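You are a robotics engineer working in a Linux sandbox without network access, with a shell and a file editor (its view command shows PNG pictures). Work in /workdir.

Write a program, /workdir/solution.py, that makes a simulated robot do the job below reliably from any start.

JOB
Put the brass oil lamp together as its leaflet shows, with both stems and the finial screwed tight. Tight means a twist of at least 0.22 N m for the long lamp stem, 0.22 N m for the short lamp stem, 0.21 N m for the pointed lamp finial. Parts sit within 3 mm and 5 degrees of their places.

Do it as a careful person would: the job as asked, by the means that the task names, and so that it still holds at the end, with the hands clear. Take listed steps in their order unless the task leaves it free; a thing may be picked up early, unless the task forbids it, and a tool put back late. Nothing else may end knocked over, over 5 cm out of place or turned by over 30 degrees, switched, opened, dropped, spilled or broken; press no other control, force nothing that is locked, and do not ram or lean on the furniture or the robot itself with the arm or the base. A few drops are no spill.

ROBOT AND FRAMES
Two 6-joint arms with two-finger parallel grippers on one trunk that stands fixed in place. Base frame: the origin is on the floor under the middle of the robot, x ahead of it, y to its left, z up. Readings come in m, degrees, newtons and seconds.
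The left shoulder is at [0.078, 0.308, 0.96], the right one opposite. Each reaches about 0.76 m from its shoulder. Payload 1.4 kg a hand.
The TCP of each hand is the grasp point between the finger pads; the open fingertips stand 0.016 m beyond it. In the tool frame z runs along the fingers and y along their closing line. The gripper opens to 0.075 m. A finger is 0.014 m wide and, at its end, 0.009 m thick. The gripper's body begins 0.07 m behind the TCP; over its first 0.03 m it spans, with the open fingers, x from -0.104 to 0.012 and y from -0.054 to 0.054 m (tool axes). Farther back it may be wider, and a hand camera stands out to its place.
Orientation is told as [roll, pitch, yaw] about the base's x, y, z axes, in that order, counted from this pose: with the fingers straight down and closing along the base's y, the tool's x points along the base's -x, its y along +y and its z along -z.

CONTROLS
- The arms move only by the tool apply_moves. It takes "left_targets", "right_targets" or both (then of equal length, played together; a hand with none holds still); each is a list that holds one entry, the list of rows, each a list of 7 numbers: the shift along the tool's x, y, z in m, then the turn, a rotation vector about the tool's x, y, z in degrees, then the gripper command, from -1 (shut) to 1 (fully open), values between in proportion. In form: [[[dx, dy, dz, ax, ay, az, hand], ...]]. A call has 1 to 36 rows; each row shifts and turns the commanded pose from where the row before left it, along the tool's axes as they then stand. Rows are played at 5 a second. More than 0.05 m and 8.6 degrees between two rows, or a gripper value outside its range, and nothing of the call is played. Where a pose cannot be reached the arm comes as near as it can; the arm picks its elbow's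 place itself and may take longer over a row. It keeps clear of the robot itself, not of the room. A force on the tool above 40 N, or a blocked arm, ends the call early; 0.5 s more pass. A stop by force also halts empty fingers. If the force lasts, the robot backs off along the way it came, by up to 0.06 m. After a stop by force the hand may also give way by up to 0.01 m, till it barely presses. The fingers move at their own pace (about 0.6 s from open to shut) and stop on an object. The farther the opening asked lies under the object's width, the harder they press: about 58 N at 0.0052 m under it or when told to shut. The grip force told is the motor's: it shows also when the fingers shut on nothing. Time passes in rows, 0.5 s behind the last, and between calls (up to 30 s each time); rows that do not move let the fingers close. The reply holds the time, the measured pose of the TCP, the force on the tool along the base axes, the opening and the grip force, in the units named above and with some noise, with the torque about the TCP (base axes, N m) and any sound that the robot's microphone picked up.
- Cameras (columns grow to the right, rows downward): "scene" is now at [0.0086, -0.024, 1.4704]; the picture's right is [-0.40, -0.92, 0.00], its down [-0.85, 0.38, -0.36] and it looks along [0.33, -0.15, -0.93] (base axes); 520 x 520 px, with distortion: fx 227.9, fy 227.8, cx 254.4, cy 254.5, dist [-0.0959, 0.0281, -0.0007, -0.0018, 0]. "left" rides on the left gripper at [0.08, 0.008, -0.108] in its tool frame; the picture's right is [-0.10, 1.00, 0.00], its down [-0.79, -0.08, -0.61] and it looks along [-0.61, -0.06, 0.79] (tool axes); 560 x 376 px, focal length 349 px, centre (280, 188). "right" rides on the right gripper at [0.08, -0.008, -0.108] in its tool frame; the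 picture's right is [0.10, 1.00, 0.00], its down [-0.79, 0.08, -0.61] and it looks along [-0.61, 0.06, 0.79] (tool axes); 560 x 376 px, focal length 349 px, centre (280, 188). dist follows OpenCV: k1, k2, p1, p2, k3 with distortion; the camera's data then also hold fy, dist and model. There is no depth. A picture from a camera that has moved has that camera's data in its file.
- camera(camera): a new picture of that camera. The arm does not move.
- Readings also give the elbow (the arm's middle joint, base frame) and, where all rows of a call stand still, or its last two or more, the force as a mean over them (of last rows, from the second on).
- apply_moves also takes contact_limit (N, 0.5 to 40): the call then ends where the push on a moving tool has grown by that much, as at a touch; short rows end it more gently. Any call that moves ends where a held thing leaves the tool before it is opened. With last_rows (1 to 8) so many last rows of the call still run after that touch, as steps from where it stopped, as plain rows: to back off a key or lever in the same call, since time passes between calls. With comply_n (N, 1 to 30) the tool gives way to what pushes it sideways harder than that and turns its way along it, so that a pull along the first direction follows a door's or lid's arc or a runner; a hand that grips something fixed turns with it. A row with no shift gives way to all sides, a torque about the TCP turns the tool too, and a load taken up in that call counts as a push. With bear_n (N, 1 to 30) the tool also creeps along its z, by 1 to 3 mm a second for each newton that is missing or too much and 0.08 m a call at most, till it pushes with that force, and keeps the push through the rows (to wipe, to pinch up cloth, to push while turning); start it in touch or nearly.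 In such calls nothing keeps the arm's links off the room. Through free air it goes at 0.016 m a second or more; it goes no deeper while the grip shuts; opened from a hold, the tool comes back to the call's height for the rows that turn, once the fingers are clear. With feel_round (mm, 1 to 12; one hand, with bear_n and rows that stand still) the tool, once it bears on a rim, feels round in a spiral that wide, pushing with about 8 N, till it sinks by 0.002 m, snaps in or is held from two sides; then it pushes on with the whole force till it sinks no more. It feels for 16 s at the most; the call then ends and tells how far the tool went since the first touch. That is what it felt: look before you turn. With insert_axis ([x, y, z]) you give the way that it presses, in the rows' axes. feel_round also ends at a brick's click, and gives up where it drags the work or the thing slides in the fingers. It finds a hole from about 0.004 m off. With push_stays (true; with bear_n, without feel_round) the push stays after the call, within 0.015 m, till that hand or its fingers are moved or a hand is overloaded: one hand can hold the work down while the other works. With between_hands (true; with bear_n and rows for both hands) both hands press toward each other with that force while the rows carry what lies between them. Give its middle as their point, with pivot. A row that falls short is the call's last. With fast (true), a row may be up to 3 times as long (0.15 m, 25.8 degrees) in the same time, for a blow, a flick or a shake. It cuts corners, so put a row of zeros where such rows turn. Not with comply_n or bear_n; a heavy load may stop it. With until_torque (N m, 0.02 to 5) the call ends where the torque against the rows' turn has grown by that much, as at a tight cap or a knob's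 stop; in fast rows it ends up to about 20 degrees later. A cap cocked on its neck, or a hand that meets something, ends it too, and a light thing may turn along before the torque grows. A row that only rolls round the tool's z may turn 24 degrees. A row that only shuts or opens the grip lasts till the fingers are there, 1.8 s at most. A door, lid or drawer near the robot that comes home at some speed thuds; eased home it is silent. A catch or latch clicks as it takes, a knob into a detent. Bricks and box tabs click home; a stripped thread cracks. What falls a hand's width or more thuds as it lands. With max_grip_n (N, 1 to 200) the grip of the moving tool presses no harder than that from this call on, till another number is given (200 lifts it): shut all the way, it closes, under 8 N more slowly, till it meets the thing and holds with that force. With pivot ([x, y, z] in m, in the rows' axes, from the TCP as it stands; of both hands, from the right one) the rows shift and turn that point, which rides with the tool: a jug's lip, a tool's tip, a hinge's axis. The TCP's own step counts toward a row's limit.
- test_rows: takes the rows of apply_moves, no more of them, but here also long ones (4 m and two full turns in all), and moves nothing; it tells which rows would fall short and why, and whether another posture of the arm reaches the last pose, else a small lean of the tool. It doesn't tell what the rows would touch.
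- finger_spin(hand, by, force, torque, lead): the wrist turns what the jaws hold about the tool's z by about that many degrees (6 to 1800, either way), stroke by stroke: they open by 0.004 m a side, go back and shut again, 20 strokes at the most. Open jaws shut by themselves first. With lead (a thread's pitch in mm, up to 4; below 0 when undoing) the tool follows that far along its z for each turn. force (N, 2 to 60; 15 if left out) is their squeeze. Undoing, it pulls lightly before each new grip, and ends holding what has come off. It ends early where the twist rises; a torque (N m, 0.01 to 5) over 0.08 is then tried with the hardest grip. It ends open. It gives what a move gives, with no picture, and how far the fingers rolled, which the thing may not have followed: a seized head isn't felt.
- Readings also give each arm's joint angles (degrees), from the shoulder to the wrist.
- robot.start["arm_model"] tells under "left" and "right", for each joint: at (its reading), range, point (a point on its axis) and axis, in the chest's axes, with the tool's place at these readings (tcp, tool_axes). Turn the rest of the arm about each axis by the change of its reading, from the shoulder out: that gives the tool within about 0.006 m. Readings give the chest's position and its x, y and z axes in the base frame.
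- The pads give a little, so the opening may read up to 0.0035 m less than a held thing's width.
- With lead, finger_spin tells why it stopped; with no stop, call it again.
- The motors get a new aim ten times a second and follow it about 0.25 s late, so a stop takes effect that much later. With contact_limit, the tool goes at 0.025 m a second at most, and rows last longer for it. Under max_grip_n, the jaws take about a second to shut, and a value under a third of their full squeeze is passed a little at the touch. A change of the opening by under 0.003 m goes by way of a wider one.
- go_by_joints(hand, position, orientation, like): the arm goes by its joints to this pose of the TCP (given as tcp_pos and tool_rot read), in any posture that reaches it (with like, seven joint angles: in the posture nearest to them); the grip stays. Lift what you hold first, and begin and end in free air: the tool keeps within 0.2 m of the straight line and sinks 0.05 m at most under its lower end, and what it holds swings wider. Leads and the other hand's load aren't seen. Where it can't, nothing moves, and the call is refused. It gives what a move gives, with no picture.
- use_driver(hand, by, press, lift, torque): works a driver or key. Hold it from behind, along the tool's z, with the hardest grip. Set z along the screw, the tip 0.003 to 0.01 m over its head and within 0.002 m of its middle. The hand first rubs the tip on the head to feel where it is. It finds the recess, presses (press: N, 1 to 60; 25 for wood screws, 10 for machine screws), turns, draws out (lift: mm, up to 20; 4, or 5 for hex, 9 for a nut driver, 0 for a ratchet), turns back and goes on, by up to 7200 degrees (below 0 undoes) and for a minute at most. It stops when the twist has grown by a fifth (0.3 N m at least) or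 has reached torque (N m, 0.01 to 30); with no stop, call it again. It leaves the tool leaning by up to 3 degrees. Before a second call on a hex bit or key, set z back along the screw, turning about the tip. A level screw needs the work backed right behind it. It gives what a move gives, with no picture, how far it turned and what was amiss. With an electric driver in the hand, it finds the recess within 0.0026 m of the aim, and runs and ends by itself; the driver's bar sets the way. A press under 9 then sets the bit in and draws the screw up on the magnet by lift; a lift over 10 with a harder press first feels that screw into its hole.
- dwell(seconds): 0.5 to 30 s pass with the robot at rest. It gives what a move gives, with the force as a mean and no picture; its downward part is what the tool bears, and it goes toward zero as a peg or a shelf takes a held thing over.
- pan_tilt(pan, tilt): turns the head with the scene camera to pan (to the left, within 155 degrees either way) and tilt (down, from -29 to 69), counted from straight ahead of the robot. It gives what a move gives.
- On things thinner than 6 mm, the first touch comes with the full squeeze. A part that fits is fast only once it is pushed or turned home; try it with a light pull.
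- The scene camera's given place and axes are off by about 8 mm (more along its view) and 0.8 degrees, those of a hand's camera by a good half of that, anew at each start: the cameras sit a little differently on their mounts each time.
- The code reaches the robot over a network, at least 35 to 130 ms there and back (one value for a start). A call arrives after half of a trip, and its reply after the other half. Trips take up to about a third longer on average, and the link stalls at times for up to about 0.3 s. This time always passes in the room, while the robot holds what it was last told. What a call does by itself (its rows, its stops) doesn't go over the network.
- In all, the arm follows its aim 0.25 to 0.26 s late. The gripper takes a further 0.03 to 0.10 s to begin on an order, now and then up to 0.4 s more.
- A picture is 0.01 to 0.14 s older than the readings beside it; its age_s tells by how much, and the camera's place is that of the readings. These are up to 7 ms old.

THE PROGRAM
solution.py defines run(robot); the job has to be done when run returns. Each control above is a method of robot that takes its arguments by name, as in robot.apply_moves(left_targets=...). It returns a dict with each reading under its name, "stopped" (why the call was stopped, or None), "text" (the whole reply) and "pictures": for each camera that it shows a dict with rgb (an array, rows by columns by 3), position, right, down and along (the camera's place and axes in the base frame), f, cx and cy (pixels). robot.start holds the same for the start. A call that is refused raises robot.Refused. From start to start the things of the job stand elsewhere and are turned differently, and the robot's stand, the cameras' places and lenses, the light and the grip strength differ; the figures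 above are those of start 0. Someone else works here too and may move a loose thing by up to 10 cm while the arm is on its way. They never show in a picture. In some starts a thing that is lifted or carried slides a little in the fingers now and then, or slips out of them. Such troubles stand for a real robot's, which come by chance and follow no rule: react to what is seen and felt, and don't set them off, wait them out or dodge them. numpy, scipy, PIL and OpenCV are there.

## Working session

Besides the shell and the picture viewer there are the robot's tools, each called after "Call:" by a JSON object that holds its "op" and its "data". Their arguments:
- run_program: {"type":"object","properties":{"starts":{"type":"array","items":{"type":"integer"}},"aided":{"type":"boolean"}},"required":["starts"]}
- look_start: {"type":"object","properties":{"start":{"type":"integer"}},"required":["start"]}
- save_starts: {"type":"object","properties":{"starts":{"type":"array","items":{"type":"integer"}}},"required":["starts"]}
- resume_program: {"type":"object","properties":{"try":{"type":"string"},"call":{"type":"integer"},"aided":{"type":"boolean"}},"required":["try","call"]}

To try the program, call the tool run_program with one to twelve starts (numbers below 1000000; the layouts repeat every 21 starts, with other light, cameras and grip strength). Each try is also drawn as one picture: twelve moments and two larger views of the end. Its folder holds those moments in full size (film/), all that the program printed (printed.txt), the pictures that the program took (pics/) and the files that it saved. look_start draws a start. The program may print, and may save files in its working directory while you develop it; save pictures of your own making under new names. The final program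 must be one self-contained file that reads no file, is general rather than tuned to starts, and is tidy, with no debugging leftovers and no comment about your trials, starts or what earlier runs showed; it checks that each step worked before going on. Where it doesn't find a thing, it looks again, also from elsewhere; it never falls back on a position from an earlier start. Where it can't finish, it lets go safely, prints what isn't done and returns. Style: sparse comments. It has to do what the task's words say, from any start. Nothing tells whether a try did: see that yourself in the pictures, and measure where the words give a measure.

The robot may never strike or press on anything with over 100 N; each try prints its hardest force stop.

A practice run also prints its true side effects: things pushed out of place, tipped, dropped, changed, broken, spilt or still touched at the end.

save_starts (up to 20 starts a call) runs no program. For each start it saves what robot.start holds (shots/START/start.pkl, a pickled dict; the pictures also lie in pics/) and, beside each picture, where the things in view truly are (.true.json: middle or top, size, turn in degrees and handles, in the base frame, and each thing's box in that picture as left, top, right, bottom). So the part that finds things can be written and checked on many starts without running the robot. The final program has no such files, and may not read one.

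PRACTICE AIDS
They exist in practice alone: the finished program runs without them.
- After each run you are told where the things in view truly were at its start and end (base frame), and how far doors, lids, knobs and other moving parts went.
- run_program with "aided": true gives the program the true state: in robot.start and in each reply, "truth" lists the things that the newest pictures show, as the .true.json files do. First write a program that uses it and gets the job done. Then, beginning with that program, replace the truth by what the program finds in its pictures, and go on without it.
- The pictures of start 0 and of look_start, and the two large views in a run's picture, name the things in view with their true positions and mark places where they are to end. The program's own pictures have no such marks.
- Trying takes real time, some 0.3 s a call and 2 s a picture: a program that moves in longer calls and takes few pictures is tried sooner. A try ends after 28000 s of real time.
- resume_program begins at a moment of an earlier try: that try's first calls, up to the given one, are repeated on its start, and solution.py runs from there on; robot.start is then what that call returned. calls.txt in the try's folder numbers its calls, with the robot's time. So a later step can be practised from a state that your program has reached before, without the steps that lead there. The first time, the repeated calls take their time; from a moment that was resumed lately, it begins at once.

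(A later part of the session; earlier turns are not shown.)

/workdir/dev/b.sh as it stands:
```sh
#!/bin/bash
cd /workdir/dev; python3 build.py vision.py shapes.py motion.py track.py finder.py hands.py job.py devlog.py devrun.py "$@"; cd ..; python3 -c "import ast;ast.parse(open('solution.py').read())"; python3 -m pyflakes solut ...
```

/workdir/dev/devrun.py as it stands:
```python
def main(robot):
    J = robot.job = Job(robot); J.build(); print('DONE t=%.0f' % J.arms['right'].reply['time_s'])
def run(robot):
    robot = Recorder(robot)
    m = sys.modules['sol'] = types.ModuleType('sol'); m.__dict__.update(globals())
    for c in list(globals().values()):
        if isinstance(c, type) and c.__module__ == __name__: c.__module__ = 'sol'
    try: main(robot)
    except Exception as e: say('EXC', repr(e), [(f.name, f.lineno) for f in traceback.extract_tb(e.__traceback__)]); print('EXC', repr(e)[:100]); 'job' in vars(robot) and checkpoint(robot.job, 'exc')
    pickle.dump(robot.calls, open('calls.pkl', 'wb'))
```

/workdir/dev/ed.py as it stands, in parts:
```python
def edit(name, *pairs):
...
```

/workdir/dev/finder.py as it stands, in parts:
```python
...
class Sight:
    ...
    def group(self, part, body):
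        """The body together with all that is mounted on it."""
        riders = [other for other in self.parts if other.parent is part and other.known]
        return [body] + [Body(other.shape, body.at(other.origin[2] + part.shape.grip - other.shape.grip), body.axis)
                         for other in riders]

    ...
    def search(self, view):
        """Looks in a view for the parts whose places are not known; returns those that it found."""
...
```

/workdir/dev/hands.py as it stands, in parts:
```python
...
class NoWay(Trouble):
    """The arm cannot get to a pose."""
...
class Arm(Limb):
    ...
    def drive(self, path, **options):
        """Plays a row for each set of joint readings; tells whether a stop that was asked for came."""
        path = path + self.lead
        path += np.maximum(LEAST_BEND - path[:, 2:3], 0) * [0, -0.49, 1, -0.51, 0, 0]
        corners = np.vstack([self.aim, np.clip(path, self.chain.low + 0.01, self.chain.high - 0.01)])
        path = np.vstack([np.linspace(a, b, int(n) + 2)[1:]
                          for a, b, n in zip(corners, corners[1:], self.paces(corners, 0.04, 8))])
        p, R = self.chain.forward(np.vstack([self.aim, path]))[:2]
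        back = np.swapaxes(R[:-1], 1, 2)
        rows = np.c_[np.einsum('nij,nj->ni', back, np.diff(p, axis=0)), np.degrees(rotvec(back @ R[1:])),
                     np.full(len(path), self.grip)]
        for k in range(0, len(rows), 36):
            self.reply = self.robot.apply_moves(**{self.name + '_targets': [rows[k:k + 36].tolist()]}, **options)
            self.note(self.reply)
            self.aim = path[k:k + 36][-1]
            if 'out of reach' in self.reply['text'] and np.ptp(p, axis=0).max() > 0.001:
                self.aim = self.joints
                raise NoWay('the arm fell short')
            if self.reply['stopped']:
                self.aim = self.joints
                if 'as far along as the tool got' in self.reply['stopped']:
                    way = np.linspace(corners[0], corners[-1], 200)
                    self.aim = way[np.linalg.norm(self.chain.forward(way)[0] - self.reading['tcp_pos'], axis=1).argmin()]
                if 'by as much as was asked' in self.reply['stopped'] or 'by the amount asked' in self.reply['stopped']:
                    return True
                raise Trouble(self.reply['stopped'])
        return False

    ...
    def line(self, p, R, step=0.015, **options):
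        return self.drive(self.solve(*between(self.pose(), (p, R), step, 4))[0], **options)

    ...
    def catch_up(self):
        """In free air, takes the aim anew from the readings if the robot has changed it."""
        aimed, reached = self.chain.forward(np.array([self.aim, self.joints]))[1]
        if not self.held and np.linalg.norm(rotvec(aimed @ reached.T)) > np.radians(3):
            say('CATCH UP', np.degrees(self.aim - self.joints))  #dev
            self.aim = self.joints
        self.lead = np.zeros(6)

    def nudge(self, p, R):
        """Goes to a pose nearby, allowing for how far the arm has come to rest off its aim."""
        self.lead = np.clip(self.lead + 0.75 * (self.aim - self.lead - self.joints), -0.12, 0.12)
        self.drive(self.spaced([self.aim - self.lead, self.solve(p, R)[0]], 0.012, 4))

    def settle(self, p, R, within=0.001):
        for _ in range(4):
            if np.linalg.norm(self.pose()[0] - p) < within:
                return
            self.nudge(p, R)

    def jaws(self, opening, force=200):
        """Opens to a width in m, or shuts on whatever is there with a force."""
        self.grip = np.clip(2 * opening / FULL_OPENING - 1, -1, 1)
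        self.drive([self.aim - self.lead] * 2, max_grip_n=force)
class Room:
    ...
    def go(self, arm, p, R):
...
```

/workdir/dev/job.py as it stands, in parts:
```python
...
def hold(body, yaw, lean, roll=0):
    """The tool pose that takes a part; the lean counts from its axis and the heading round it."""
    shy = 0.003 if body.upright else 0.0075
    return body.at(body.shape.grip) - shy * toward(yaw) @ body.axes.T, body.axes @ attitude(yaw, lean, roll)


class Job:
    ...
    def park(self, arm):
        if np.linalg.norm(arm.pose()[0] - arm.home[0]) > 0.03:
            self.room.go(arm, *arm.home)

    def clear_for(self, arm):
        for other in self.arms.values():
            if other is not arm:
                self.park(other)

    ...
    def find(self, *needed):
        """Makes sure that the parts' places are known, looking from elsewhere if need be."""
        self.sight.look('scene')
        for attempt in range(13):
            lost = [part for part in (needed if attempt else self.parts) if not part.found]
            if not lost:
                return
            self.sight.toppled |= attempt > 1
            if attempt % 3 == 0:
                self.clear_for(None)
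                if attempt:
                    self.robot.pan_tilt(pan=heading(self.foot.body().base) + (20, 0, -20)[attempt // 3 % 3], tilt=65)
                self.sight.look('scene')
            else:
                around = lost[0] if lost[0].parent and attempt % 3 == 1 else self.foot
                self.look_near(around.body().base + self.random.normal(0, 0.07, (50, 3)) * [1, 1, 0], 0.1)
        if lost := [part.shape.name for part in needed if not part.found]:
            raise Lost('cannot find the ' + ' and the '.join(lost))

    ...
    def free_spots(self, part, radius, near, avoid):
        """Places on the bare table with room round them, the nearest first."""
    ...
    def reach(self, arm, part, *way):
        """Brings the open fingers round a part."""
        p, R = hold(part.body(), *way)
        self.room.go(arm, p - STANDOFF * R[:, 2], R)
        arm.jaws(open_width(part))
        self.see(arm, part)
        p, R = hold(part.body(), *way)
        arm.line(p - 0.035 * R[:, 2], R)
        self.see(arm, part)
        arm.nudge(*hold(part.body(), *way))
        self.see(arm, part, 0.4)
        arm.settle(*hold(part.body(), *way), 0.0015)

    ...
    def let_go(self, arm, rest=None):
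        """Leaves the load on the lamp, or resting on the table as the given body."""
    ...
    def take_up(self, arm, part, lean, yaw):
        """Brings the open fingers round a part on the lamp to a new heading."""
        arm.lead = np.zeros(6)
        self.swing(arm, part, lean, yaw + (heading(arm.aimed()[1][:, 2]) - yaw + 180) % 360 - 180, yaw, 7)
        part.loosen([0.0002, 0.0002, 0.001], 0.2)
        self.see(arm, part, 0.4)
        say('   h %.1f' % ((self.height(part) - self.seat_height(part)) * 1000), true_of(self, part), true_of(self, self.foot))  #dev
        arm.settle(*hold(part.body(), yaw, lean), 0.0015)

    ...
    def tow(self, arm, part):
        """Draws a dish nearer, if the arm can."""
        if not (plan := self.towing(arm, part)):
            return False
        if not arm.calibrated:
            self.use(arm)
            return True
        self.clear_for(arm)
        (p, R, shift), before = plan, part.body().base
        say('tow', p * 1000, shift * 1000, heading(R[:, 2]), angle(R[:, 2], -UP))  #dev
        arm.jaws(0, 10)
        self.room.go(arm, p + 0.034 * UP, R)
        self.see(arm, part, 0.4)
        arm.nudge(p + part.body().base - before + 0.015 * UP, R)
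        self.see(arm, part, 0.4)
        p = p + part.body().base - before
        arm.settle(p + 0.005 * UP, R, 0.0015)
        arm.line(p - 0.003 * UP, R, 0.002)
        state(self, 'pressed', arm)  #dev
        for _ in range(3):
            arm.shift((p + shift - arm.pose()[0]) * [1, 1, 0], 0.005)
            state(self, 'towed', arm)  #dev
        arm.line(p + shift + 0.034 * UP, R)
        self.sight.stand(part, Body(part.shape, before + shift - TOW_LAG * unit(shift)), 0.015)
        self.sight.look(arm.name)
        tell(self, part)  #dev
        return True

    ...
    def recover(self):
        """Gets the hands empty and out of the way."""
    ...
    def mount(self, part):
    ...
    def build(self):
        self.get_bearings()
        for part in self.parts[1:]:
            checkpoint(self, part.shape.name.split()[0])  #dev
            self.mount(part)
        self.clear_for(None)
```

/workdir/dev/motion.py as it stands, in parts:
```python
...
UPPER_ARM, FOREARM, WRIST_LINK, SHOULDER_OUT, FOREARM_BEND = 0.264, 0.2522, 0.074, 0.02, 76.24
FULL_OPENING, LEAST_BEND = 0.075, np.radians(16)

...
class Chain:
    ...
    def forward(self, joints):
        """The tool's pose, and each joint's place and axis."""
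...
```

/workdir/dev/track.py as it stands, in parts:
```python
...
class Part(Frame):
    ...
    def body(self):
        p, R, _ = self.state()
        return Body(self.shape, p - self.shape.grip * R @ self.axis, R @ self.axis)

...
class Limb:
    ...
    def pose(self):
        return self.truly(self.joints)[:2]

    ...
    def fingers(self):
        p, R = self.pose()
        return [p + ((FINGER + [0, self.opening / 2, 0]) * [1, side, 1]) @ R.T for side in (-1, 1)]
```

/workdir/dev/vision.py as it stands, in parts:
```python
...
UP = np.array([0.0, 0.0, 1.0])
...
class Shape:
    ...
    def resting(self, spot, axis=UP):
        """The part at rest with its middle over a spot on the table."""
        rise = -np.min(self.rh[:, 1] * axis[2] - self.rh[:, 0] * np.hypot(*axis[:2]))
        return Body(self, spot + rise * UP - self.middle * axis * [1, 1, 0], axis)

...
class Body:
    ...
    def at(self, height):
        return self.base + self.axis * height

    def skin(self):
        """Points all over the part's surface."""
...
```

```bash
cd /workdir/dev; cat ed.py; python3 - <<'E'
import re,glob,numpy as np
v=[]
for f in glob.glob('/workdir/runs/02[78]*/log.txt'):
    for l in open(f):
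        m=re.search(r'\] shut .*?aim- \[(.*?)\]',l)
        if m: v.append((np.linalg.norm([float(x) for x in m.group(1).split()]),f[14:26],l[:6]))
v.sort(); print(len(v),[round(v[int(len(v)*q)][0],1) for q in (.5,.9,.97)],v[-10:])
E
cat vision.py
```

```text
def edit(name, *pairs):
    s=open(name).read()
    for a,b in pairs:
        if isinstance(a,tuple):
            i=s.index(a[0]); j=s.index(a[1],i) if a[1] else len(s); s=s[:i]+b+s[j:]
        else:
            assert a in s, (name,a); s=s.replace(a,b)
    open(name,'w').write(s)
532 [np.float64(1.4), np.float64(2.5), np.float64(3.3)] [(np.float64(3.4899856733230297), '027_start18/', '[314] '), (np.float64(3.507135583350036), '028_start12/', '[368] '), (np.float64(3.6152454965050436), '027_start18/', '[158] '), (np.float64(3.682390527904394), '027_start7/l', '[435] '), (np.float64(3.682390527904394), '028_start9/l', '[142] '), (np.float64(3.7376463182061515), '027_start18/', '[87] s'), (np.float64(3.974921382870358), '027_start6/l', '[342] '), (np.float64(4.159326868617084), '027_start11/', '[165] '), (np.float64(4.80936586256442), '027_start18/', '[602] '), (np.float64(19.319161472486325), '028_start15/', '[215] ')]
from contextlib import suppress
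from functools import cache

import cv2
import numpy as np
from scipy import ndimage
from scipy.sparse.csgraph import dijkstra
from scipy.spatial import distance
from scipy.spatial.transform import Rotation

UP = np.array([0.0, 0.0, 1.0])
BRASS_DENSITY = 8500


def unit(v):
    v = np.asarray(v, float)
    return v / np.maximum(np.linalg.norm(v, axis=-1, keepdims=True), 1e-12)


def turn(rotvec):
    return Rotation.from_rotvec(rotvec).as_matrix()


def frame(axis, side):
    """Axes with z along axis and x toward side."""
    x = side - axis * (side @ axis)
    if np.linalg.norm(x) < 1e-6:
        x = np.cross(axis, [0.6, 0.8, 0.1])
    x = unit(x)
    return np.column_stack([x, np.cross(axis, x), axis])


def rotvec(R):
    return Rotation.from_matrix(R).as_rotvec()


def angle(a, b):
    return np.degrees(np.arccos(np.clip(unit(a) @ unit(b), -1, 1)))


def heading(v):
    return np.degrees(np.arctan2(v[1], v[0]))


def toward(degrees):
    a = np.radians(degrees)
    return np.stack([np.cos(a), np.sin(a), 0 * a], axis=-1)


class Shape:
    """A turned part, given by its outline (radius, height) in mm from the bottom up."""

    MARGIN = 90

    def __init__(self, name, outline, seat, grip, width, tight=0.0, spouts=0, ledge=(), droop=0, lean=60):
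        self.name, self.tight, self.spouts, self.lean = name, tight, spouts / 1000, lean
        self.seat, self.grip, self.width = seat / 1000, grip / 1000, width / 1000
        self.ledge = [size / 1000 for size in ledge]
        pts = np.array(outline, float) / 1000
        self.rh = np.vstack([[0, pts[0, 1]], pts, [0, pts[-1, 1]]])
        self.radius = max(pts[:, 0].max(), self.spouts)
        self.height = pts[-1, 1]
        self.middle = self.seat / 2
        (r0, h0), (r1, h1) = self.rh[:-1].T, self.rh[1:].T
        self.mass = BRASS_DENSITY * np.pi / 3 * np.sum((r0 * r0 + r0 * r1 + r1 * r1) * (h1 - h0))
        self.wobble = 0.4 * np.degrees(np.arctan2(pts[0, 0], self.middle))
        self.rests = [UP] + ([] if ledge else list(unit(toward(np.arange(0, 360, 15)) - np.radians(droop) * UP)))
        solid = self.rh * 1000
        if spouts:
            solid[solid[:, 0] == solid[:, 0].max(), 0] = spouts
        free = np.ones((int(self.height * 1000) + 2 * self.MARGIN, int(self.radius * 1000) + self.MARGIN), np.uint8)
        cv2.fillPoly(free, [np.round(solid + [0, self.MARGIN]).astype(np.int32)], 0)
        self.gaps = cv2.distanceTransform(free, cv2.DIST_L2, 5) / 1000

    def resting(self, spot, axis=UP):
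        """The part at rest with its middle over a spot on the table."""
        rise = -np.min(self.rh[:, 1] * axis[2] - self.rh[:, 0] * np.hypot(*axis[:2]))
        return Body(self, spot + rise * UP - self.middle * axis * [1, 1, 0], axis)

    def contour(self, eye, step):
        """Points and tangents where the view from eye = (distance, height) grazes the part."""
        a, b = self.rh[:-1], self.rh[1:]
        d = b - a
        across = d[:, 1] * eye[0]
        across = np.where(np.abs(across) < 1e-12, 1e-12, across)
        c = (d[:, 1] * a[:, 0] + d[:, 0] * (eye[1] - a[:, 1])) / across
        phi = np.arccos(np.clip(c, -1, 1))
        out = []
        for k in range(len(d)):
            length = np.hypot(*d[k])
            if abs(c[k]) < 1 and length > 0.8 * step:
                n = max(1, int(length / step))
                s = (np.arange(n) + 0.5) / n
                out.append(np.c_[a[k] + s[:, None] * d[k], np.full(n, phi[k]), np.tile([*d[k] / length, 0], (n, 1))])
            if k and d[k - 1, 0] * d[k, 1] - d[k - 1, 1] * d[k, 0] > 0:
                n = int(a[k, 0] * abs(phi[k] - phi[k - 1]) / step + 0.5)
                if n:
                    s = (np.arange(n) + 0.5) / n
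                    out.append(np.c_[np.tile(a[k], (n, 1)), phi[k - 1] + s * (phi[k] - phi[k - 1]),
                                     np.tile([0, 0, 1], (n, 1))])
        if not out:
            return np.zeros((0, 3)), np.zeros((0, 3))
        out = np.vstack(out)
        out = np.vstack([out, out * [1, 1, -1, 1, 1, 1]])
        r, h, phi, dr, dh, arc = out.T
        cs, sn = np.cos(phi), np.sin(phi)
        return np.c_[r * cs, r * sn, h], np.c_[dr * cs - arc * sn, dr * sn + arc * cs, dh]


class Body:
    """A shape at a place: base is the middle of its underside."""

    def __init__(self, shape, base, axis=UP):
        self.shape, self.base, self.axis = shape, np.array(base, float), unit(axis)

    @property
    def upright(self):
        return self.axis[2] > 0.9

    @property
    def axes(self):
        """The axes in which headings round the part count; for a lying one, heading 0 is downward."""
        return frame(self.axis, toward(0) if self.upright else -UP)

    def at(self, height):
        return self.base + self.axis * height

    def skin(self):
        """Points all over the part's surface."""
        rh = self.shape.rh
        way = np.r_[0, np.cumsum(np.linalg.norm(np.diff(rh, axis=0), axis=1))]
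        s = np.arange(0, way[-1], 0.012)
        rings = np.r_[np.c_[np.interp(s, way, rh[:, 0]), np.interp(s, way, rh[:, 1])],
                      [[self.shape.radius, rh[rh[:, 0].argmax(), 1]], rh[1], rh[-1]]]
        local = np.vstack([r * toward(np.linspace(0, 360, int(r * 450) + 1, endpoint=False)) + h * UP for r, h in rings])
        return self.base + local @ self.axes.T

    def gap(self, points):
        """Distances of points from the part."""
        d = points - self.base
        h = d @ self.axis
        row, column = h * 1000 + Shape.MARGIN, np.sqrt(np.maximum(np.sum(d * d, axis=-1) - h * h, 0)) * 1000
        i, j = (np.clip(k, 0, n - 1) for k, n in zip((row, column), self.shape.gaps.shape))
        return self.shape.gaps[(i + 0.5).astype(int), (j + 0.5).astype(int)] + np.hypot(row - i, column - j) / 1000


class View:
    """A picture with its camera's pose and a map of how brassy each pixel is."""

    RING = np.c_[np.cos(np.arange(40) * np.pi / 20), np.sin(np.arange(40) * np.pi / 20)]

    def __init__(self, pic):
        self.rgb = pic['rgb'].astype(np.float32)
        self.h, self.w = self.rgb.shape[:2]
        self.eye = np.array(pic['position'], float)
        self.R = Rotation.from_matrix(np.array([pic['right'], pic['down'], pic['along']]).T).as_matrix()
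        self.f = float(pic['f'])
        self.K = np.array([[self.f, 0, pic['cx'] - 0.5], [0, pic.get('fy', self.f), pic['cy'] - 0.5], [0, 0, 1]])
        self.dist = np.array(pic['dist'], float) if 'dist' in pic else None
        red, green, blue = cv2.split(cv2.GaussianBlur(self.rgb, (0, 0), 0.6))
        ratio = np.log((np.minimum(red, green) + 4) / (blue + 4))
        self.brass = np.clip((ratio - np.percentile(ratio, 35) - 0.15) / 0.5, 0, 1).astype(np.float32)
        self.tone = np.sqrt(cv2.GaussianBlur(self.rgb, (0, 0), 0.5) + 20)
        self.hidden = np.zeros((self.h, self.w), np.uint8)
        self.jaws = None

    def project(self, points):
        c = (np.atleast_2d(points) - self.eye) @ self.R
        xy = c[:, :2] / np.maximum(c[:, 2:], 0.01)
        if self.dist is not None:
            k1, k2, p1, p2, k3 = self.dist
            x, y = xy.T
            r2 = x * x + y * y
            g = 1 + r2 * (k1 + r2 * (k2 + r2 * k3))
            xy = np.c_[x * g + 2 * p1 * x * y + p2 * (r2 + 2 * x * x), y * g + p1 * (r2 + 2 * y * y) + 2 * p2 * x * y]
        return xy * np.diag(self.K)[:2] + self.K[:2, 2]

    def rays(self, pixels):
        xy = cv2.undistortPoints(np.array(pixels, float).reshape(-1, 1, 2), self.K, self.dist).reshape(-1, 2)
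        return unit(np.c_[xy, np.ones(len(xy))] @ self.R.T)

    def on_level(self, pixels, z):
        rays = self.rays(pixels)
        return self.eye + rays * (z - self.eye[2]) / np.minimum(rays[:, 2:], -1e-3)

    def inside(self, pixels, margin=0):
        u, v = pixels[..., 0], pixels[..., 1]
        return (u >= margin) & (v >= margin) & (u <= self.w - 1 - margin) & (v <= self.h - 1 - margin)

    def sample(self, image, pixels):
        pixels = pixels.astype(np.float32)
        return cv2.remap(image, pixels[..., 0], pixels[..., 1], cv2.INTER_LINEAR, borderMode=cv2.BORDER_REPLICATE)

    def mask(self, bodies):
        image = np.zeros((self.h, self.w), np.uint8)
        for body in bodies:
            rh = body.shape.rh[1:-1]
            ring = self.RING @ frame(body.axis, self.eye - body.base)[:, :2].T
            pts = (body.base + rh[:, None, 1:] * body.axis + rh[:, None, :1] * ring).reshape(-1, 3)
            ahead = (pts - self.eye) @ self.R[:, 2] > 0.02
            px = np.round(np.clip(self.project(pts), -3000, 3000) * 16).astype(np.int32)
            for k in range(len(rh) - 1):
                pair = slice(k * len(ring), (k + 2) * len(ring))
                if ahead[pair].any():
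                    cv2.fillConvexPoly(image, cv2.convexHull(px[pair][ahead[pair]]), 1, cv2.LINE_8, 4)
        return image

    def best_cover(self, evidence, bodies, reach):
        """The most evidence that the bodies cover when shifted in the picture, their area, and that shift."""
        mask = self.mask(bodies)
        x, y, w, h = cv2.boundingRect(mask)
        if not w:
            return 0, 0, np.zeros(2)
        padded = cv2.copyMakeBorder(evidence, *[int(reach[1])] * 2, *[int(reach[0])] * 2, cv2.BORDER_CONSTANT)
        template = cv2.GaussianBlur(mask.astype(np.float32), (0, 0), 0.9)[y:y + h, x:x + w]
        template = np.clip((template - 0.6) / 0.35, 0, 1)
        gains = cv2.matchTemplate(padded[y:y + h + 2 * reach[1], x:x + w + 2 * reach[0]], template, cv2.TM_CCORR)
        _, gain, _, spot = cv2.minMaxLoc(gains + np.sum(template * (1 - template)))
        return gain, template.sum(), spot - reach

    def spout_turn(self, body, axes):
        """Five times the angle at which the dish's first spout points."""
        a = np.arange(120) * np.pi / 60
        ring = np.c_[np.cos(a), np.sin(a)] @ axes[:, :2].T * (body.shape.spouts - 0.005)
        px = self.project(body.at(0.0165) + ring)
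        brass = self.sample(self.brass, px[None])[0] * self.inside(px)
        return np.angle(np.sum((brass - np.convolve(np.tile(brass, 3), np.ones(24) / 24, 'same')[120:240])
                               * np.exp(5j * a)))

    def outline(self, body, cover, step=2.5):
        """Points of the body's silhouette that border on no modelled brass, with pixels and outward normals."""
        axes = frame(body.axis, self.eye - body.base)
        eye = (self.eye - body.base) @ axes
        depth = np.linalg.norm(self.eye - body.at(body.shape.middle))
        pts, tangents = body.shape.contour((eye[0], eye[2]), step * depth / self.f)
        if body.shape.spouts and len(pts):
            spout = np.cos(5 * np.arctan2(pts[:, 1], pts[:, 0]) - self.spout_turn(body, axes)) > 0.1
            keep = ~spout | (np.hypot(pts[:, 0], pts[:, 1]) < 0.033)
            pts, tangents = pts[keep], tangents[keep]
        if not len(pts):
            return pts, np.zeros((0, 2)), np.zeros((0, 2))
        pts, tangents = body.base + pts @ axes.T, tangents @ axes.T
        px = self.project(pts)
        along = unit(self.project(pts + 1e-4 * tangents) - px)
        normals = np.c_[along[:, 1], -along[:, 0]]
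        probes = np.round(px[:, None] + np.array([-2.0, 2.0])[None, :, None] * normals[:, None]).astype(int)
        ok = self.inside(px, 4) & ((pts - self.eye) @ self.R[:, 2] > 0.03)
        probes[~ok] = 0
        filled = cover[probes[..., 1], probes[..., 0]]
        normals[filled[:, 1] > 0] *= -1
        ok &= filled[:, 0] != filled[:, 1]
        hidden = self.hidden[probes[..., 1], probes[..., 0]]
        ok &= (hidden < 2).all(axis=1)
        if self.jaws is not None:
            middle, across, half = self.jaws
            ok &= (hidden < 1).all(axis=1) | (np.abs((pts - middle) @ across) < half - 0.002)
        return pts[ok], px[ok], normals[ok]

    def edges(self, px, normals, reach, dark=False):
        """Offsets along the normals to the nearest border of brass or of a dark thing, and whether there is one."""
        s = np.arange(-reach - 2.5, reach + 2.6, 0.5)
        line = px[:, None] + s[None, :, None] * normals[:, None]
        side = np.c_[normals[:, 1], -normals[:, 0]][:, None] * 0.8
        tone = sum(self.sample(self.tone, line + k * side) for k in (-1, 0, 1)) / 3
        change = tone[:, 5:-3] - tone[:, 3:-5]
        if dark:
            slope = change.sum(axis=2)
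            score = (slope * (slope > 0.6))[:, 1:-1]
        else:
            slope = np.linalg.norm(change, axis=2)
            brass = self.sample(self.brass, line)
            drop = brass[:, :-10] - brass[:, 10:]
            score = np.sqrt(slope[:, 1:-1]) * drop * (drop > 0.25) * (1 - brass[:, 10:])
        s = s[5:-5]
        score *= (slope[:, 1:-1] >= slope[:, :-2]) & (slope[:, 1:-1] >= slope[:, 2:]) & self.inside(line[:, 5:-5], 2)
        score /= 1 + (s / reach) ** 2
        best = score.argmax(axis=1)
        rows = np.arange(len(px))
        left, mid, right = (slope[rows, best + k] for k in range(3))
        shift = 0.25 * (left - right) / np.minimum(left - 2 * mid + right, -1e-6)
        return s[best] + np.clip(shift, -0.25, 0.25) + (0 if dark else 0.3), score[rows, best] > 0.1

    def slopes(self, pts, px, normals):
        """How far each point moves along its normal, in pixels, for a twist about the origin."""
        ray = self.rays(px)
        m = unit(np.cross(ray, self.rays(px + np.c_[normals[:, 1], -normals[:, 0]])))
        m /= (np.sum(m * self.rays(px + normals), axis=1) * np.linalg.norm(pts - self.eye, axis=1))[:, None]
        return np.c_[m, np.cross(pts, m)]

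    def best_shift(self, px, normals, reach):
        """The shift in the picture that lays an outline best round brass."""
        step = max(1.5, reach / 14)
        grid = np.arange(-reach, reach + 0.1, step / 1.5)
        shifts = np.stack(np.meshgrid(grid, grid), axis=-1).reshape(-1, 1, 2)
        some = slice(None, None, len(px) // 200 + 1)
        brass = cv2.GaussianBlur(self.brass, (0, 0), step / 2)
        within, beyond = (self.sample(brass, px[some] + k * step * normals[some] + shifts) for k in (-1, 1))
        score = np.mean(within * (1 - beyond), axis=1) - 0.05 * np.sum(shifts[:, 0] ** 2, axis=1) / reach ** 2
        return shifts[score.argmax(), 0]
```

```bash
cd /workdir/dev; cat finder.py; cat e2.py
```

```text
from track import *


class Sight:
    """Finds the parts in pictures and keeps the estimate in line with what the cameras show."""

    def __init__(self, robot, estimate, arms):
        self.robot, self.estimate, self.arms = robot, estimate, arms
        self.parts = [Part(estimate, shape) for shape in LEAFLET_ORDER]
        self.head = Frame(estimate)
        self.head.attach(None, np.zeros(3), np.eye(3), [0.006, 0.006, 0.01], 0.8)
        self.top = Frame(estimate)
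        self.on_table = self.on_bare = self.off_leaflet = self.sides = self.walls = None
        self.toppled = False

    @property
    def table(self):
        return self.top.origin[2] + self.estimate.x[self.top.slot[2]]

    def take(self, name):
        picture = self.robot.camera(camera=name)['pictures'][name]
        return self.prepare(View(picture), name)

    def prepare(self, view, name):
        """Puts the view at its estimated pose and marks what the arms hide."""
        if name in self.arms:
            self.arms[name].note_view(view)
            view.camera = self.arms[name].camera
        else:
            self.head.origin, self.head.axes = view.eye, view.R
            view.camera = self.head
        view.eye, view.R, _ = view.camera.state()
        for arm in self.arms.values():
            if arm.name == name:
                for finger in arm.fingers():
                    px = view.project(np.vstack([finger, 2 * finger[5] - finger[4], 1.5 * finger[0] - finger[1] / 2]))
                    cv2.fillPoly(view.hidden, [np.round(px).astype(np.int32)], 1)
                p, R = arm.pose()
                cv2.fillPoly(view.hidden, [np.round(view.project(p + RAIL @ R.T)).astype(np.int32)], 2)
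                view.hidden[:] = cv2.dilate(view.hidden, np.ones((7, 7), np.uint8))
        for arm in self.arms.values():
            if arm.name != name:
                centres, radii = arm.balls(arm.joints, arm.opening)
                depths = (centres - view.eye) @ view.R[:, 2]
                for px, radius, depth in zip(view.project(centres), radii, depths):
                    if depth > 0.05 and view.inside(px, -200):
                        cv2.circle(view.hidden, (int(px[0]), int(px[1])), int(view.f * (radius + 0.006) / depth), 2, -1)
        return view

    def outlines(self, view, parts):
        """For each part in view: its outline's pixels and normals, and how they move with the estimate."""
        view.eye, view.R, moves = view.camera.state()
        arm = view.camera.parent
        if arm:
            p, R = arm.pose()
            view.jaws = p, R[:, 1], arm.opening / 2
        bodies = {part: part.body() for part in parts}
        cover = view.mask(bodies.values())
        found = {}
        for part in parts:
            pts, px, normals = view.outline(bodies[part], cover)
            if len(pts) >= 6:
                found[part] = px, normals, view.slopes(pts, px, normals) @ (part.state()[2] - moves)
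        return found

    def spread(self, J):
        return np.sqrt(np.max(np.sum((J @ self.estimate.P) * J, axis=1)))

    def fit(self, view, parts):
        """Fits the estimate to the parts' edges; returns each part's share of fitting edge, and the information."""
        estimate = self.estimate
        prior, info = estimate.x.copy(), np.linalg.inv(estimate.P)
        found = self.outlines(view, parts)
        if not found:
            return {}, info
        spread = {part: self.spread(J) for part, (_, _, J) in found.items()}
        if min(spread.values()) > 6:
            px, normals, J = (np.vstack(column) for column in zip(*found.values()))
            shift = view.best_shift(px, normals, min(3 * np.median(list(spread.values())), 75))
            estimate.step(prior, info, J, -normals @ shift, np.full(len(J), 2 / len(J)), 100)
            found = self.outlines(view, parts)
        if max(spread.values()) > 2.5 and found:
            rows = []
            for part, (px, normals, J) in found.items():
                reach = np.clip(3 * spread.get(part, 0), 2, 18 if min(spread.values()) > 6 else 40)
                rows.append((J, -normals @ view.best_shift(px, normals, reach), np.full(len(J), min(0.05, 2 / len(J)))))
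            estimate.step(prior, info, *(np.concatenate(column) for column in zip(*rows)), 3)
        support, H = {}, info
        for reach in (8, 6, 4, 3, 2.5) if max(spread.values()) > 2.5 else (5, 3, 2.5):
            rows, support = [], {}
            for part, (px, normals, J) in self.outlines(view, parts).items():
                offset, ok = view.edges(px, normals, reach)
                weight = min(1, 30 / len(px)) * (4.5 / reach) ** 2
                rows.append((J[ok], -offset[ok], np.full(ok.sum(), weight)))
                support[part] = np.mean(ok * np.exp(-(offset / 1.4) ** 2)), len(px)
            if rows:
                H = estimate.step(prior, info, *(np.concatenate(column) for column in zip(*rows)), reach / 4)
        return support, H

    def match(self, view, fresh=()):
        """Updates the estimate from a view, and forgets loose parts that are not in their places.

        Returns each part's share of fitting edge, or None if a held part does not fit.
        """
        estimate, arm = self.estimate, view.camera.parent
        x, P, parts = estimate.x, estimate.P, [part for part in self.parts if part.found]
        while True:
            for shaken in (False, True) if arm else (False,):
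                estimate.x, estimate.P = x.copy(), P.copy()
                if shaken:
                    estimate.loosen(arm.play, np.radians([0.2, 0.2, 0.3, 0.7, 0.7, 0.7]))
                support, H = self.fit(view, parts)
                view.support = support  #dev
                totals = {}
                for part, (share, n) in support.items():
                    totals[part.whole] = totals.get(part.whole, 0) + np.array([share * n, n])
                lack = {part: (0.55 if part in fresh else 0.4) - good / n for part, (good, n) in totals.items()}
                missed = [part for part in sorted(lack, key=lack.get) if lack[part] > 0]
                if not missed:
                    if shaken: say('      shaken')  #dev
                    P = np.linalg.inv(H)
                    estimate.P = (P + P.T) / 2
                    view.eye, view.R, _ = view.camera.state()
                    return {part: share for part, (share, n) in support.items() if n >= 16}
            estimate.x, estimate.P, worst = x, P, missed[-1]
            say('      miss', [(p.shape.name, totals[p], p in fresh) for p in missed])  #dev
            if arm and arm.held in missed:
                return None
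            if (worst in fresh or totals[worst][1] >= 20) and worst.parent is self.top:
                worst.known = False
            parts = [part for part in parts if part.whole is not worst]

    def look(self, name):
        """Takes a picture; returns for each part in it the share of its outline that is where it should be."""
        view, arm, fresh = self.take(name), self.arms.get(name), []
        e0, R0 = view.eye, view.R  #dev
        if arm and not arm.camera_fitted:
            arm.camera_fitted = self.fit_fingers(view)
        seen = self.match(view)
        if arm and arm.held and (seen or {}).get(arm.held, 0) < 0.5:
            seen = self.reseat(view, arm)
        if seen is not None and (fresh := self.search(view)):
            seen = self.match(view, fresh)
        log_look(self, view, name, e0, R0, fresh)  #dev
        return seen or {}

    def reseat(self, view, arm):
        """Finds a held part anew, which may have slid or swivelled between the fingers."""
        part, before, (p, R) = arm.held, arm.held.body(), arm.pose()
        view.eye, view.R, _ = view.camera.state()
        evidence, tries = self.evidence(view, part), []
        for swivel in np.arange(-66, 67, 6):
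            T = turn(np.radians(swivel) * R[:, 1])
            body = Body(part.shape, p + T @ (before.base - p), T @ before.axis)
            gain, _, shift = view.best_cover(evidence, [body], np.array([12, 80]))
            body.base += view.R[:, :2] @ shift * ((p - view.eye) @ view.R[:, 2]) / view.f
            tries.append((gain * (1 - abs(swivel) / 600), body))
        for body in (max(tries, key=lambda item: item[0])[1], before):
            part.put(arm, body, 0.005, 5)
            seen = self.match(view)
            say('      reseat', (body.base - before.base) * 1000, angle(body.axis, before.axis), (seen or {}).get(part))  #dev
            if seen and seen.get(part, 0) > 0.5:
                return seen
        part.put(arm, before, 0.005, 5)

    def fit_fingers(self, view):
        """Finds how a hand's camera sits on its mount, from the outline of the open fingers."""
        estimate, arm = self.estimate, view.camera.parent
        pts, normals = [], []
        for side, finger in zip((1, -1), arm.fingers()):
            px = view.project(finger)
            for k, n in enumerate((24, 16, 2, 6, 24)):
                pts += list(finger[k] + (np.arange(n)[:, None] + 1) / (n + 1) * (finger[k + 1] - finger[k]))
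                normals += [side * unit(px[k + 1] - px[k])[::-1] * [1, -1]] * n
        pts, normals = np.array(pts), np.array(normals)
        prior, info, slot = estimate.x.copy(), np.linalg.inv(estimate.P), view.camera.slot
        grid = np.stack(np.meshgrid(*[np.arange(-n, n + 1, n / 10) / 1000 for n in (16, 16, 20)]), -1).reshape(-1, 3)
        px = view.project((pts - (grid @ view.R.T)[:, None]).reshape(-1, 3)).reshape(len(grid), -1, 2)
        light = cv2.GaussianBlur(view.tone.sum(axis=2), (0, 0), 2)
        contrast = view.sample(light, px + 2 * normals) - view.sample(light, px - 2 * normals)
        estimate.x[slot[:3]] += grid[np.clip(contrast, -2, 2).sum(axis=1).argmax()]
        for reach in (8, 6, 4, 3, 2, 2):
            view.eye, view.R, moves = view.camera.state()
            px = view.project(pts)
            offset, ok = view.edges(px, normals, reach, dark=True)
            J = view.slopes(pts, px, normals) @ (arm.state()[2] - moves)
            H = estimate.step(prior, info, J[ok], -offset[ok], np.full(ok.sum(), 1.6 / reach ** 2), reach / 4)
        if np.mean(ok & (np.abs(offset) < 1)) < 0.55:
            estimate.x = prior
            return False
        estimate.P = np.linalg.inv(H)
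        return True

    def stand(self, part, body, shift, view=None):
        """Takes a part to rest on the table, where a view shows it."""
        part.put(self.top, body, [shift, shift, 1e-4 if body.upright else 0.001], 0.03 if body.upright else [1, 1, 12])
        if view:
            for _, _, J in self.outlines(view, [part]).values():
                self.estimate.P = np.linalg.inv(np.linalg.inv(self.estimate.P) + J.T @ J / len(J))

    def group(self, part, body):
        """The body together with all that is mounted on it."""
        riders = [other for other in self.parts if other.parent is part and other.known]
        return [body] + [Body(other.shape, body.at(other.origin[2] + part.shape.grip - other.shape.grip), body.axis)
                         for other in riders]

    def lay(self, view, evidence, part, axis, box):
        """The place on the table within a box of the picture where a part explains the most brass, and how much."""
        shape = part.shape
        level = shape.resting(self.table * UP, axis).at(shape.middle)[2]
        centre = box[:2] + box[2:] / 2

        def body():
            return Body(shape, view.on_level(centre, level)[0] - shape.middle * axis, axis)

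        if view.rays(centre)[0, 2] > -0.05:
            return 0, None
        for reach in (box[2:] // 2 + 3, np.array([3, 3]), np.array([3, 3])):
            gain, area, shift = view.best_cover(evidence, self.group(part, body()), reach)
            centre = centre + shift
        if gain <= 0.3 * area or np.hypot(*body().base[:2]) > 1.0:
            return 0, None
        return gain, body()

    def evidence(self, view, but=None):
        """1 for brass and -1 for anything else, 0 where a known part or an arm is."""
        cover = view.mask([part.body() for part in self.parts if part.found and part is not but])
        return (2 * view.brass - 1) * (cv2.dilate(cover, np.ones((3, 3), np.uint8)) + view.hidden == 0)

    def candidates(self, view, parts):
        """Ways to explain brass that no known part explains, the best first."""
        evidence = self.evidence(view)
        solid = cv2.morphologyEx((evidence > 0).astype(np.uint8), cv2.MORPH_OPEN, np.ones((3, 3), np.uint8))
        _, _, boxes, centres = cv2.connectedComponentsWithStats(solid)
        found = []
        for box, spot in zip(boxes[1:], view.on_level(centres, self.table + 0.02)[1:]):
            area = box[4] * (np.linalg.norm(spot - view.eye) / view.f) ** 2
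            if np.hypot(*spot[:2]) > 1.1 or (self.on_table and self.on_table(spot) < -0.1):
                continue
            for part in parts:
                if area > 0.25 * part.shape.radius ** 2 + 1e-4:
                    for axis in part.shape.rests if self.toppled else [UP]:
                        gain, body = self.lay(view, evidence, part, axis, box[:4])
                        if body and (not self.on_table or self.on_table(body.at(part.shape.middle)) > -0.012):
                            found.append((gain * (1 if body.upright else 0.9), part, body))
        return sorted(found, key=lambda item: -item[0])

    def search(self, view):
        """Looks in a view for the parts whose places are not known; returns those that it found."""
        fresh = []
        while lost := [part for part in self.parts if not part.known]:
            found = self.candidates(view, lost)
            if not found:
                break
            _, part, body = found[0]
            self.stand(part, body, 0.1, view)
            fresh.append(part)
        return fresh

    def first_sight(self, view):
        """Finds the table's height and extent and the parts on it, in a view from the head."""
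        foot, dish = self.parts[:2]
        tries = []
        for height in np.arange(0.6, 0.91, 0.025):
            self.top.attach(None, height * UP, np.eye(3), [1e-5, 1e-5, 0.03], 0.001)
            foot.known = dish.known = False
            total = []
            for part in (dish, foot):
                for gain, _, body in self.candidates(view, [part])[:1]:
                    self.stand(part, body, 0.01)
                    total.append((gain, body.base))
            if len(total) == 2:
                tries.append((total[0][0] + total[1][0], height, total[0][1], total[1][1]))
        foot.known = dish.known = False
        if not tries:
            return False
        _, height, a, b = max(tries, key=lambda item: item[0])
        self.top.attach(None, height * UP, np.eye(3), [1e-5, 1e-5, 0.03], 0.001)
        prior, fits = self.estimate.x.copy(), []
        for spots in ((a, b), (b, a)):
            for part, spot in zip((foot, dish), spots):
                self.stand(part, Body(part.shape, spot), 0.1, view)
            fits.append((sum(share for share, _ in self.fit(view, [foot, dish])[0].values()), spots))
            self.estimate.x = prior.copy()
        for part, spot in zip((foot, dish), max(fits, key=lambda item: item[0])[1]):
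            self.stand(part, Body(part.shape, spot), 0.1, view)
        if len(self.match(view)) < 2:
            foot.known = dish.known = False
            return False
        self.map_table(view)
        self.match(view, self.search(view))
        return True

    def map_table(self, view):
        """Maps the table top by the colour round the parts, and the pale leaflet that stands on it."""
        view.eye, view.R, _ = view.camera.state()
        ground = Plan.points(self.table)
        px = view.project(ground.reshape(-1, 3)).reshape(*ground.shape[:2], 2)
        colour = np.log(view.sample(cv2.GaussianBlur(view.rgb, (0, 0), 1.2), px) + 4)
        gap = np.min([part.body().gap(ground) for part in self.parts if part.known], axis=0)
        near = (gap > 0.015) & (gap < 0.04)
        green = colour[..., 1] - colour[..., 0]
        green -= np.percentile(green[near], 75)
        shown = view.inside(px, 2) & (ground[..., 0] > 0.15) & (view.sample(view.hidden, px) == 0)
        bare = Plan.patch((green > -0.04) & shown, near)
        top, sides = Plan.rectangle(bare | (gap < 0.01))
        sides = sides[np.argsort(np.ptp(ground[top] @ sides.T, axis=0))]
        self.sides = sides * np.sign(sides @ self.parts[0].body().base)[:, None]
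        self.walls = (ground[top] @ self.sides.T).max(axis=0) + [0, 0.2]
        pale = shown & (green < -0.05) & (green > -0.2) & (view.sample(view.brass, px) < 0.3)
        pale &= (Plan(top).depth > 0.02) & (colour.mean(axis=2) > np.median(colour[bare]) - 0.2)
        pale = Plan.patch(pale, top)
        corners, eye = np.argwhere(pale), (view.eye[:2] - Plan.CORNER) / Plan.CELL
        leaflet = Plan.hull(np.vstack([corners, 2 * corners - eye])) if len(corners) > 100 else pale
        self.on_table, self.off_leaflet = Plan(top & ~leaflet), Plan(~leaflet)
        self.on_bare = Plan(top & ~leaflet & ~Plan.patch(top & (green < -0.5), top, 7))

    def fixed_gap(self, points):
        """Distances from the table, the leaflet, which leans back, and the walls behind the table and past its end."""
        height = points[..., 2] - self.table
        leaflet = self.off_leaflet(points - 0.3 * np.minimum(height, 0.25)[..., None] * self.sides[0])
        walls = (self.walls - points @ self.sides.T).min(axis=-1)
        return np.minimum.reduce([height, np.maximum(leaflet, height - 0.3), walls])


class Plan:
    """An area seen from above; called with points, it tells how far inside they lie."""

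    CELL, CORNER, SIZE = 0.005, np.array([-0.3, -1.0]), np.array([290, 400])

    def __init__(self, area):
        self.depth = (ndimage.distance_transform_edt(area) - ndimage.distance_transform_edt(~area)) * self.CELL

    @classmethod
    def points(cls, z):
        xy = np.moveaxis(np.indices(cls.SIZE), 0, -1) * cls.CELL + cls.CORNER
        return np.dstack([xy, np.full(cls.SIZE, z)])

    @classmethod
    def hull(cls, cells):
        corners = cv2.convexHull(cells[:, ::-1].astype(np.int32))
        return cv2.fillConvexPoly(np.zeros(cls.SIZE, np.uint8), corners, 1) > 0

    @classmethod
    def rectangle(cls, area):
        """The rectangle round an area that runs along most of its edge, and the directions of its sides."""
        edge = np.argwhere(area & ~ndimage.binary_erosion(area))
        a = np.radians(np.arange(0, 90, 0.5))
        axes = np.array([[np.cos(a), np.sin(a)], [-np.sin(a), np.cos(a)]]).transpose(2, 0, 1)
        turned = edge @ axes.transpose(0, 2, 1)
        low, high = turned.min(axis=1, keepdims=True), turned.max(axis=1, keepdims=True)
        k = np.exp(-np.minimum(turned - low, high - turned).min(axis=2) / 2).sum(axis=1).argmax()
        return cls.hull(np.where([[0, 0], [0, 1], [1, 1], [1, 0]], high[k], low[k]) @ axes[k]), np.c_[axes[k], [0, 0]]

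    @staticmethod
    def patch(area, where, width=3):
        """The connected piece of an area, without its thin bits, that has most in common with another."""
        labels = ndimage.label(ndimage.binary_opening(area, np.ones((width, width))))[0]
        return labels == 1 + np.bincount(labels[where], minlength=2)[1:].argmax()

    def __call__(self, points):
        cell = np.clip(np.round((points[..., :2] - self.CORNER) / self.CELL).astype(int), 0, self.SIZE - 1)
        return self.depth[cell[..., 0], cell[..., 1]]
def topple(J, part, rng):
    arm = J.take(part, False)
    if not arm: say('cannot take'); return False
    for spot in J.free_spots(part, 0.07, arm.pose()[0], None)[:40]:
        for a in rng.permutation(24) * 15:
            body = Body(part.shape, spot + 0.06 * UP, toward(a) * 0.7 + 0.7 * UP)
            yaw = J.carrying_way(arm, body, 0.02)
            if yaw is not None: break
        if yaw is not None: break
    J.room.go(arm, *J.carrying(arm, body, *yaw))
    arm.jaws(0.075); arm.jaws(0, 60); say('DROPPED', part.shape.name)
    return True
def main(robot):
    J = robot.job = Job(robot); J.get_bearings(); rng = np.random.default_rng(int(robot.start['right_tcp_pos'][0] * 1e4))
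    for k in (2, 4, 3, 6):
        part = J.parts[k]; checkpoint(J, 'top%d' % k)
        try:
            if not topple(J, part, rng): continue
        except Trouble as t: say('TROUBLE', t)
        for attempt in range(8):
            try:
                J.recover(); J.find(part); tell(J, part)
                if part.body().upright: break
                J.make_way(part)
            except Lost: raise
            except Trouble as t: say('TROUBLE', t)
        print(part.shape.name, attempt, true_of(J, part))
```

```bash
cd /workdir/dev; mkdir -p bak3; cp *.py bak3/; cat > p6.py <<'E'
from ed import edit
edit('hands.py',
(("                if 'as far along as the tool got'", "                if 'by as much as was asked'"),
"""                if 'as far along as the tool got' in self.reply['stopped']:
                    way = np.linspace(corners[0], corners[-1], 200)
                    off = np.linalg.norm(self.chain.forward(way)[0] - self.reading['tcp_pos'], axis=1)
                    self.aim = self.aim + (1 - GIVE / max(GIVE, off.min())) * (way[off.argmin()] - self.aim)
"""),
("""            self.nudge(p, R)

    def jaws""", """            self.nudge(p, R)
        if np.linalg.norm(self.pose()[0] - p) > 0.005:
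            raise NoWay('the hand does not come to its place')

    def jaws"""),
("def settle(self, p, R, within=0.001):", "def settle(self, p, R):"),
("- p) < within:", "- p) < 0.0015:"),
("> np.radians(3):", "> np.radians(2.5):"),
)
edit('motion.py', ("FULL_OPENING, LEAST_BEND = 0.075, np.radians(16)", "FULL_OPENING, LEAST_BEND, GIVE = 0.075, np.radians(16), 0.01"))
edit('job.py',
("arm.settle(*hold(part.body(), *way), 0.0015)", "arm.settle(*hold(part.body(), *way))"),
("arm.settle(*hold(part.body(), yaw, lean), 0.0015)", "arm.settle(*hold(part.body(), yaw, lean))"),
("arm.settle(p + 0.005 * UP, R, 0.0015)", "arm.settle(p + 0.005 * UP, R)"),
("""        self.clear_for(None)
""" if False else """            self.mount(part)
        self.clear_for(None)""", """            self.mount(part)

    def abandon(self, arm):
        \"\"\"Lowers the load onto the table just as it is held.\"\"\"
        body, (p, R) = arm.held.body(), arm.pose()
        lowest = np.vstack([body.skin(), *arm.fingers()])[:, 2].min()
        for spot in self.free_spots(arm.held, 0.05, p, None)[:200:10]:
            goal = p + spot - [*body.at(body.shape.middle)[:2], lowest]
            with suppress(NoWay):
                self.room.go(arm, goal + 0.03 * UP, R)
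                arm.line(goal - 0.005 * UP, R, 0.002, contact_limit=8)
                return self.let_go(arm, body.shape.resting(spot))

    def stand_down(self):
        \"\"\"Leaves the hands empty and clear of everything.\"\"\"
        for _ in range(3):
            with suppress(Trouble):
                self.recover()
                return self.clear_for(None)
            for arm in self.arms.values():
                with suppress(Trouble):
                    self.abandon(arm) if arm.held else self.park(arm)"""),
)
open('main.py','w').write('''def run(robot):
    job = Job(robot)
    try:
        job.build()
    except (Trouble, robot.Refused) as trouble:
        print('Stopped:', trouble)
    if job.sight.on_table:
        job.stand_down()
    missing = [part.shape.name for part in job.parts[1:] if not part.mounted]
    print('Not mounted: ' + ', '.join(missing) if missing else 'The lamp is put together.')
''')
edit('devrun.py', ("J.build(); print('DONE", "J.build(); J.stand_down(); print('DONE"))
E
python3 p6.py; ./b.sh
```

```text
(no output)
```

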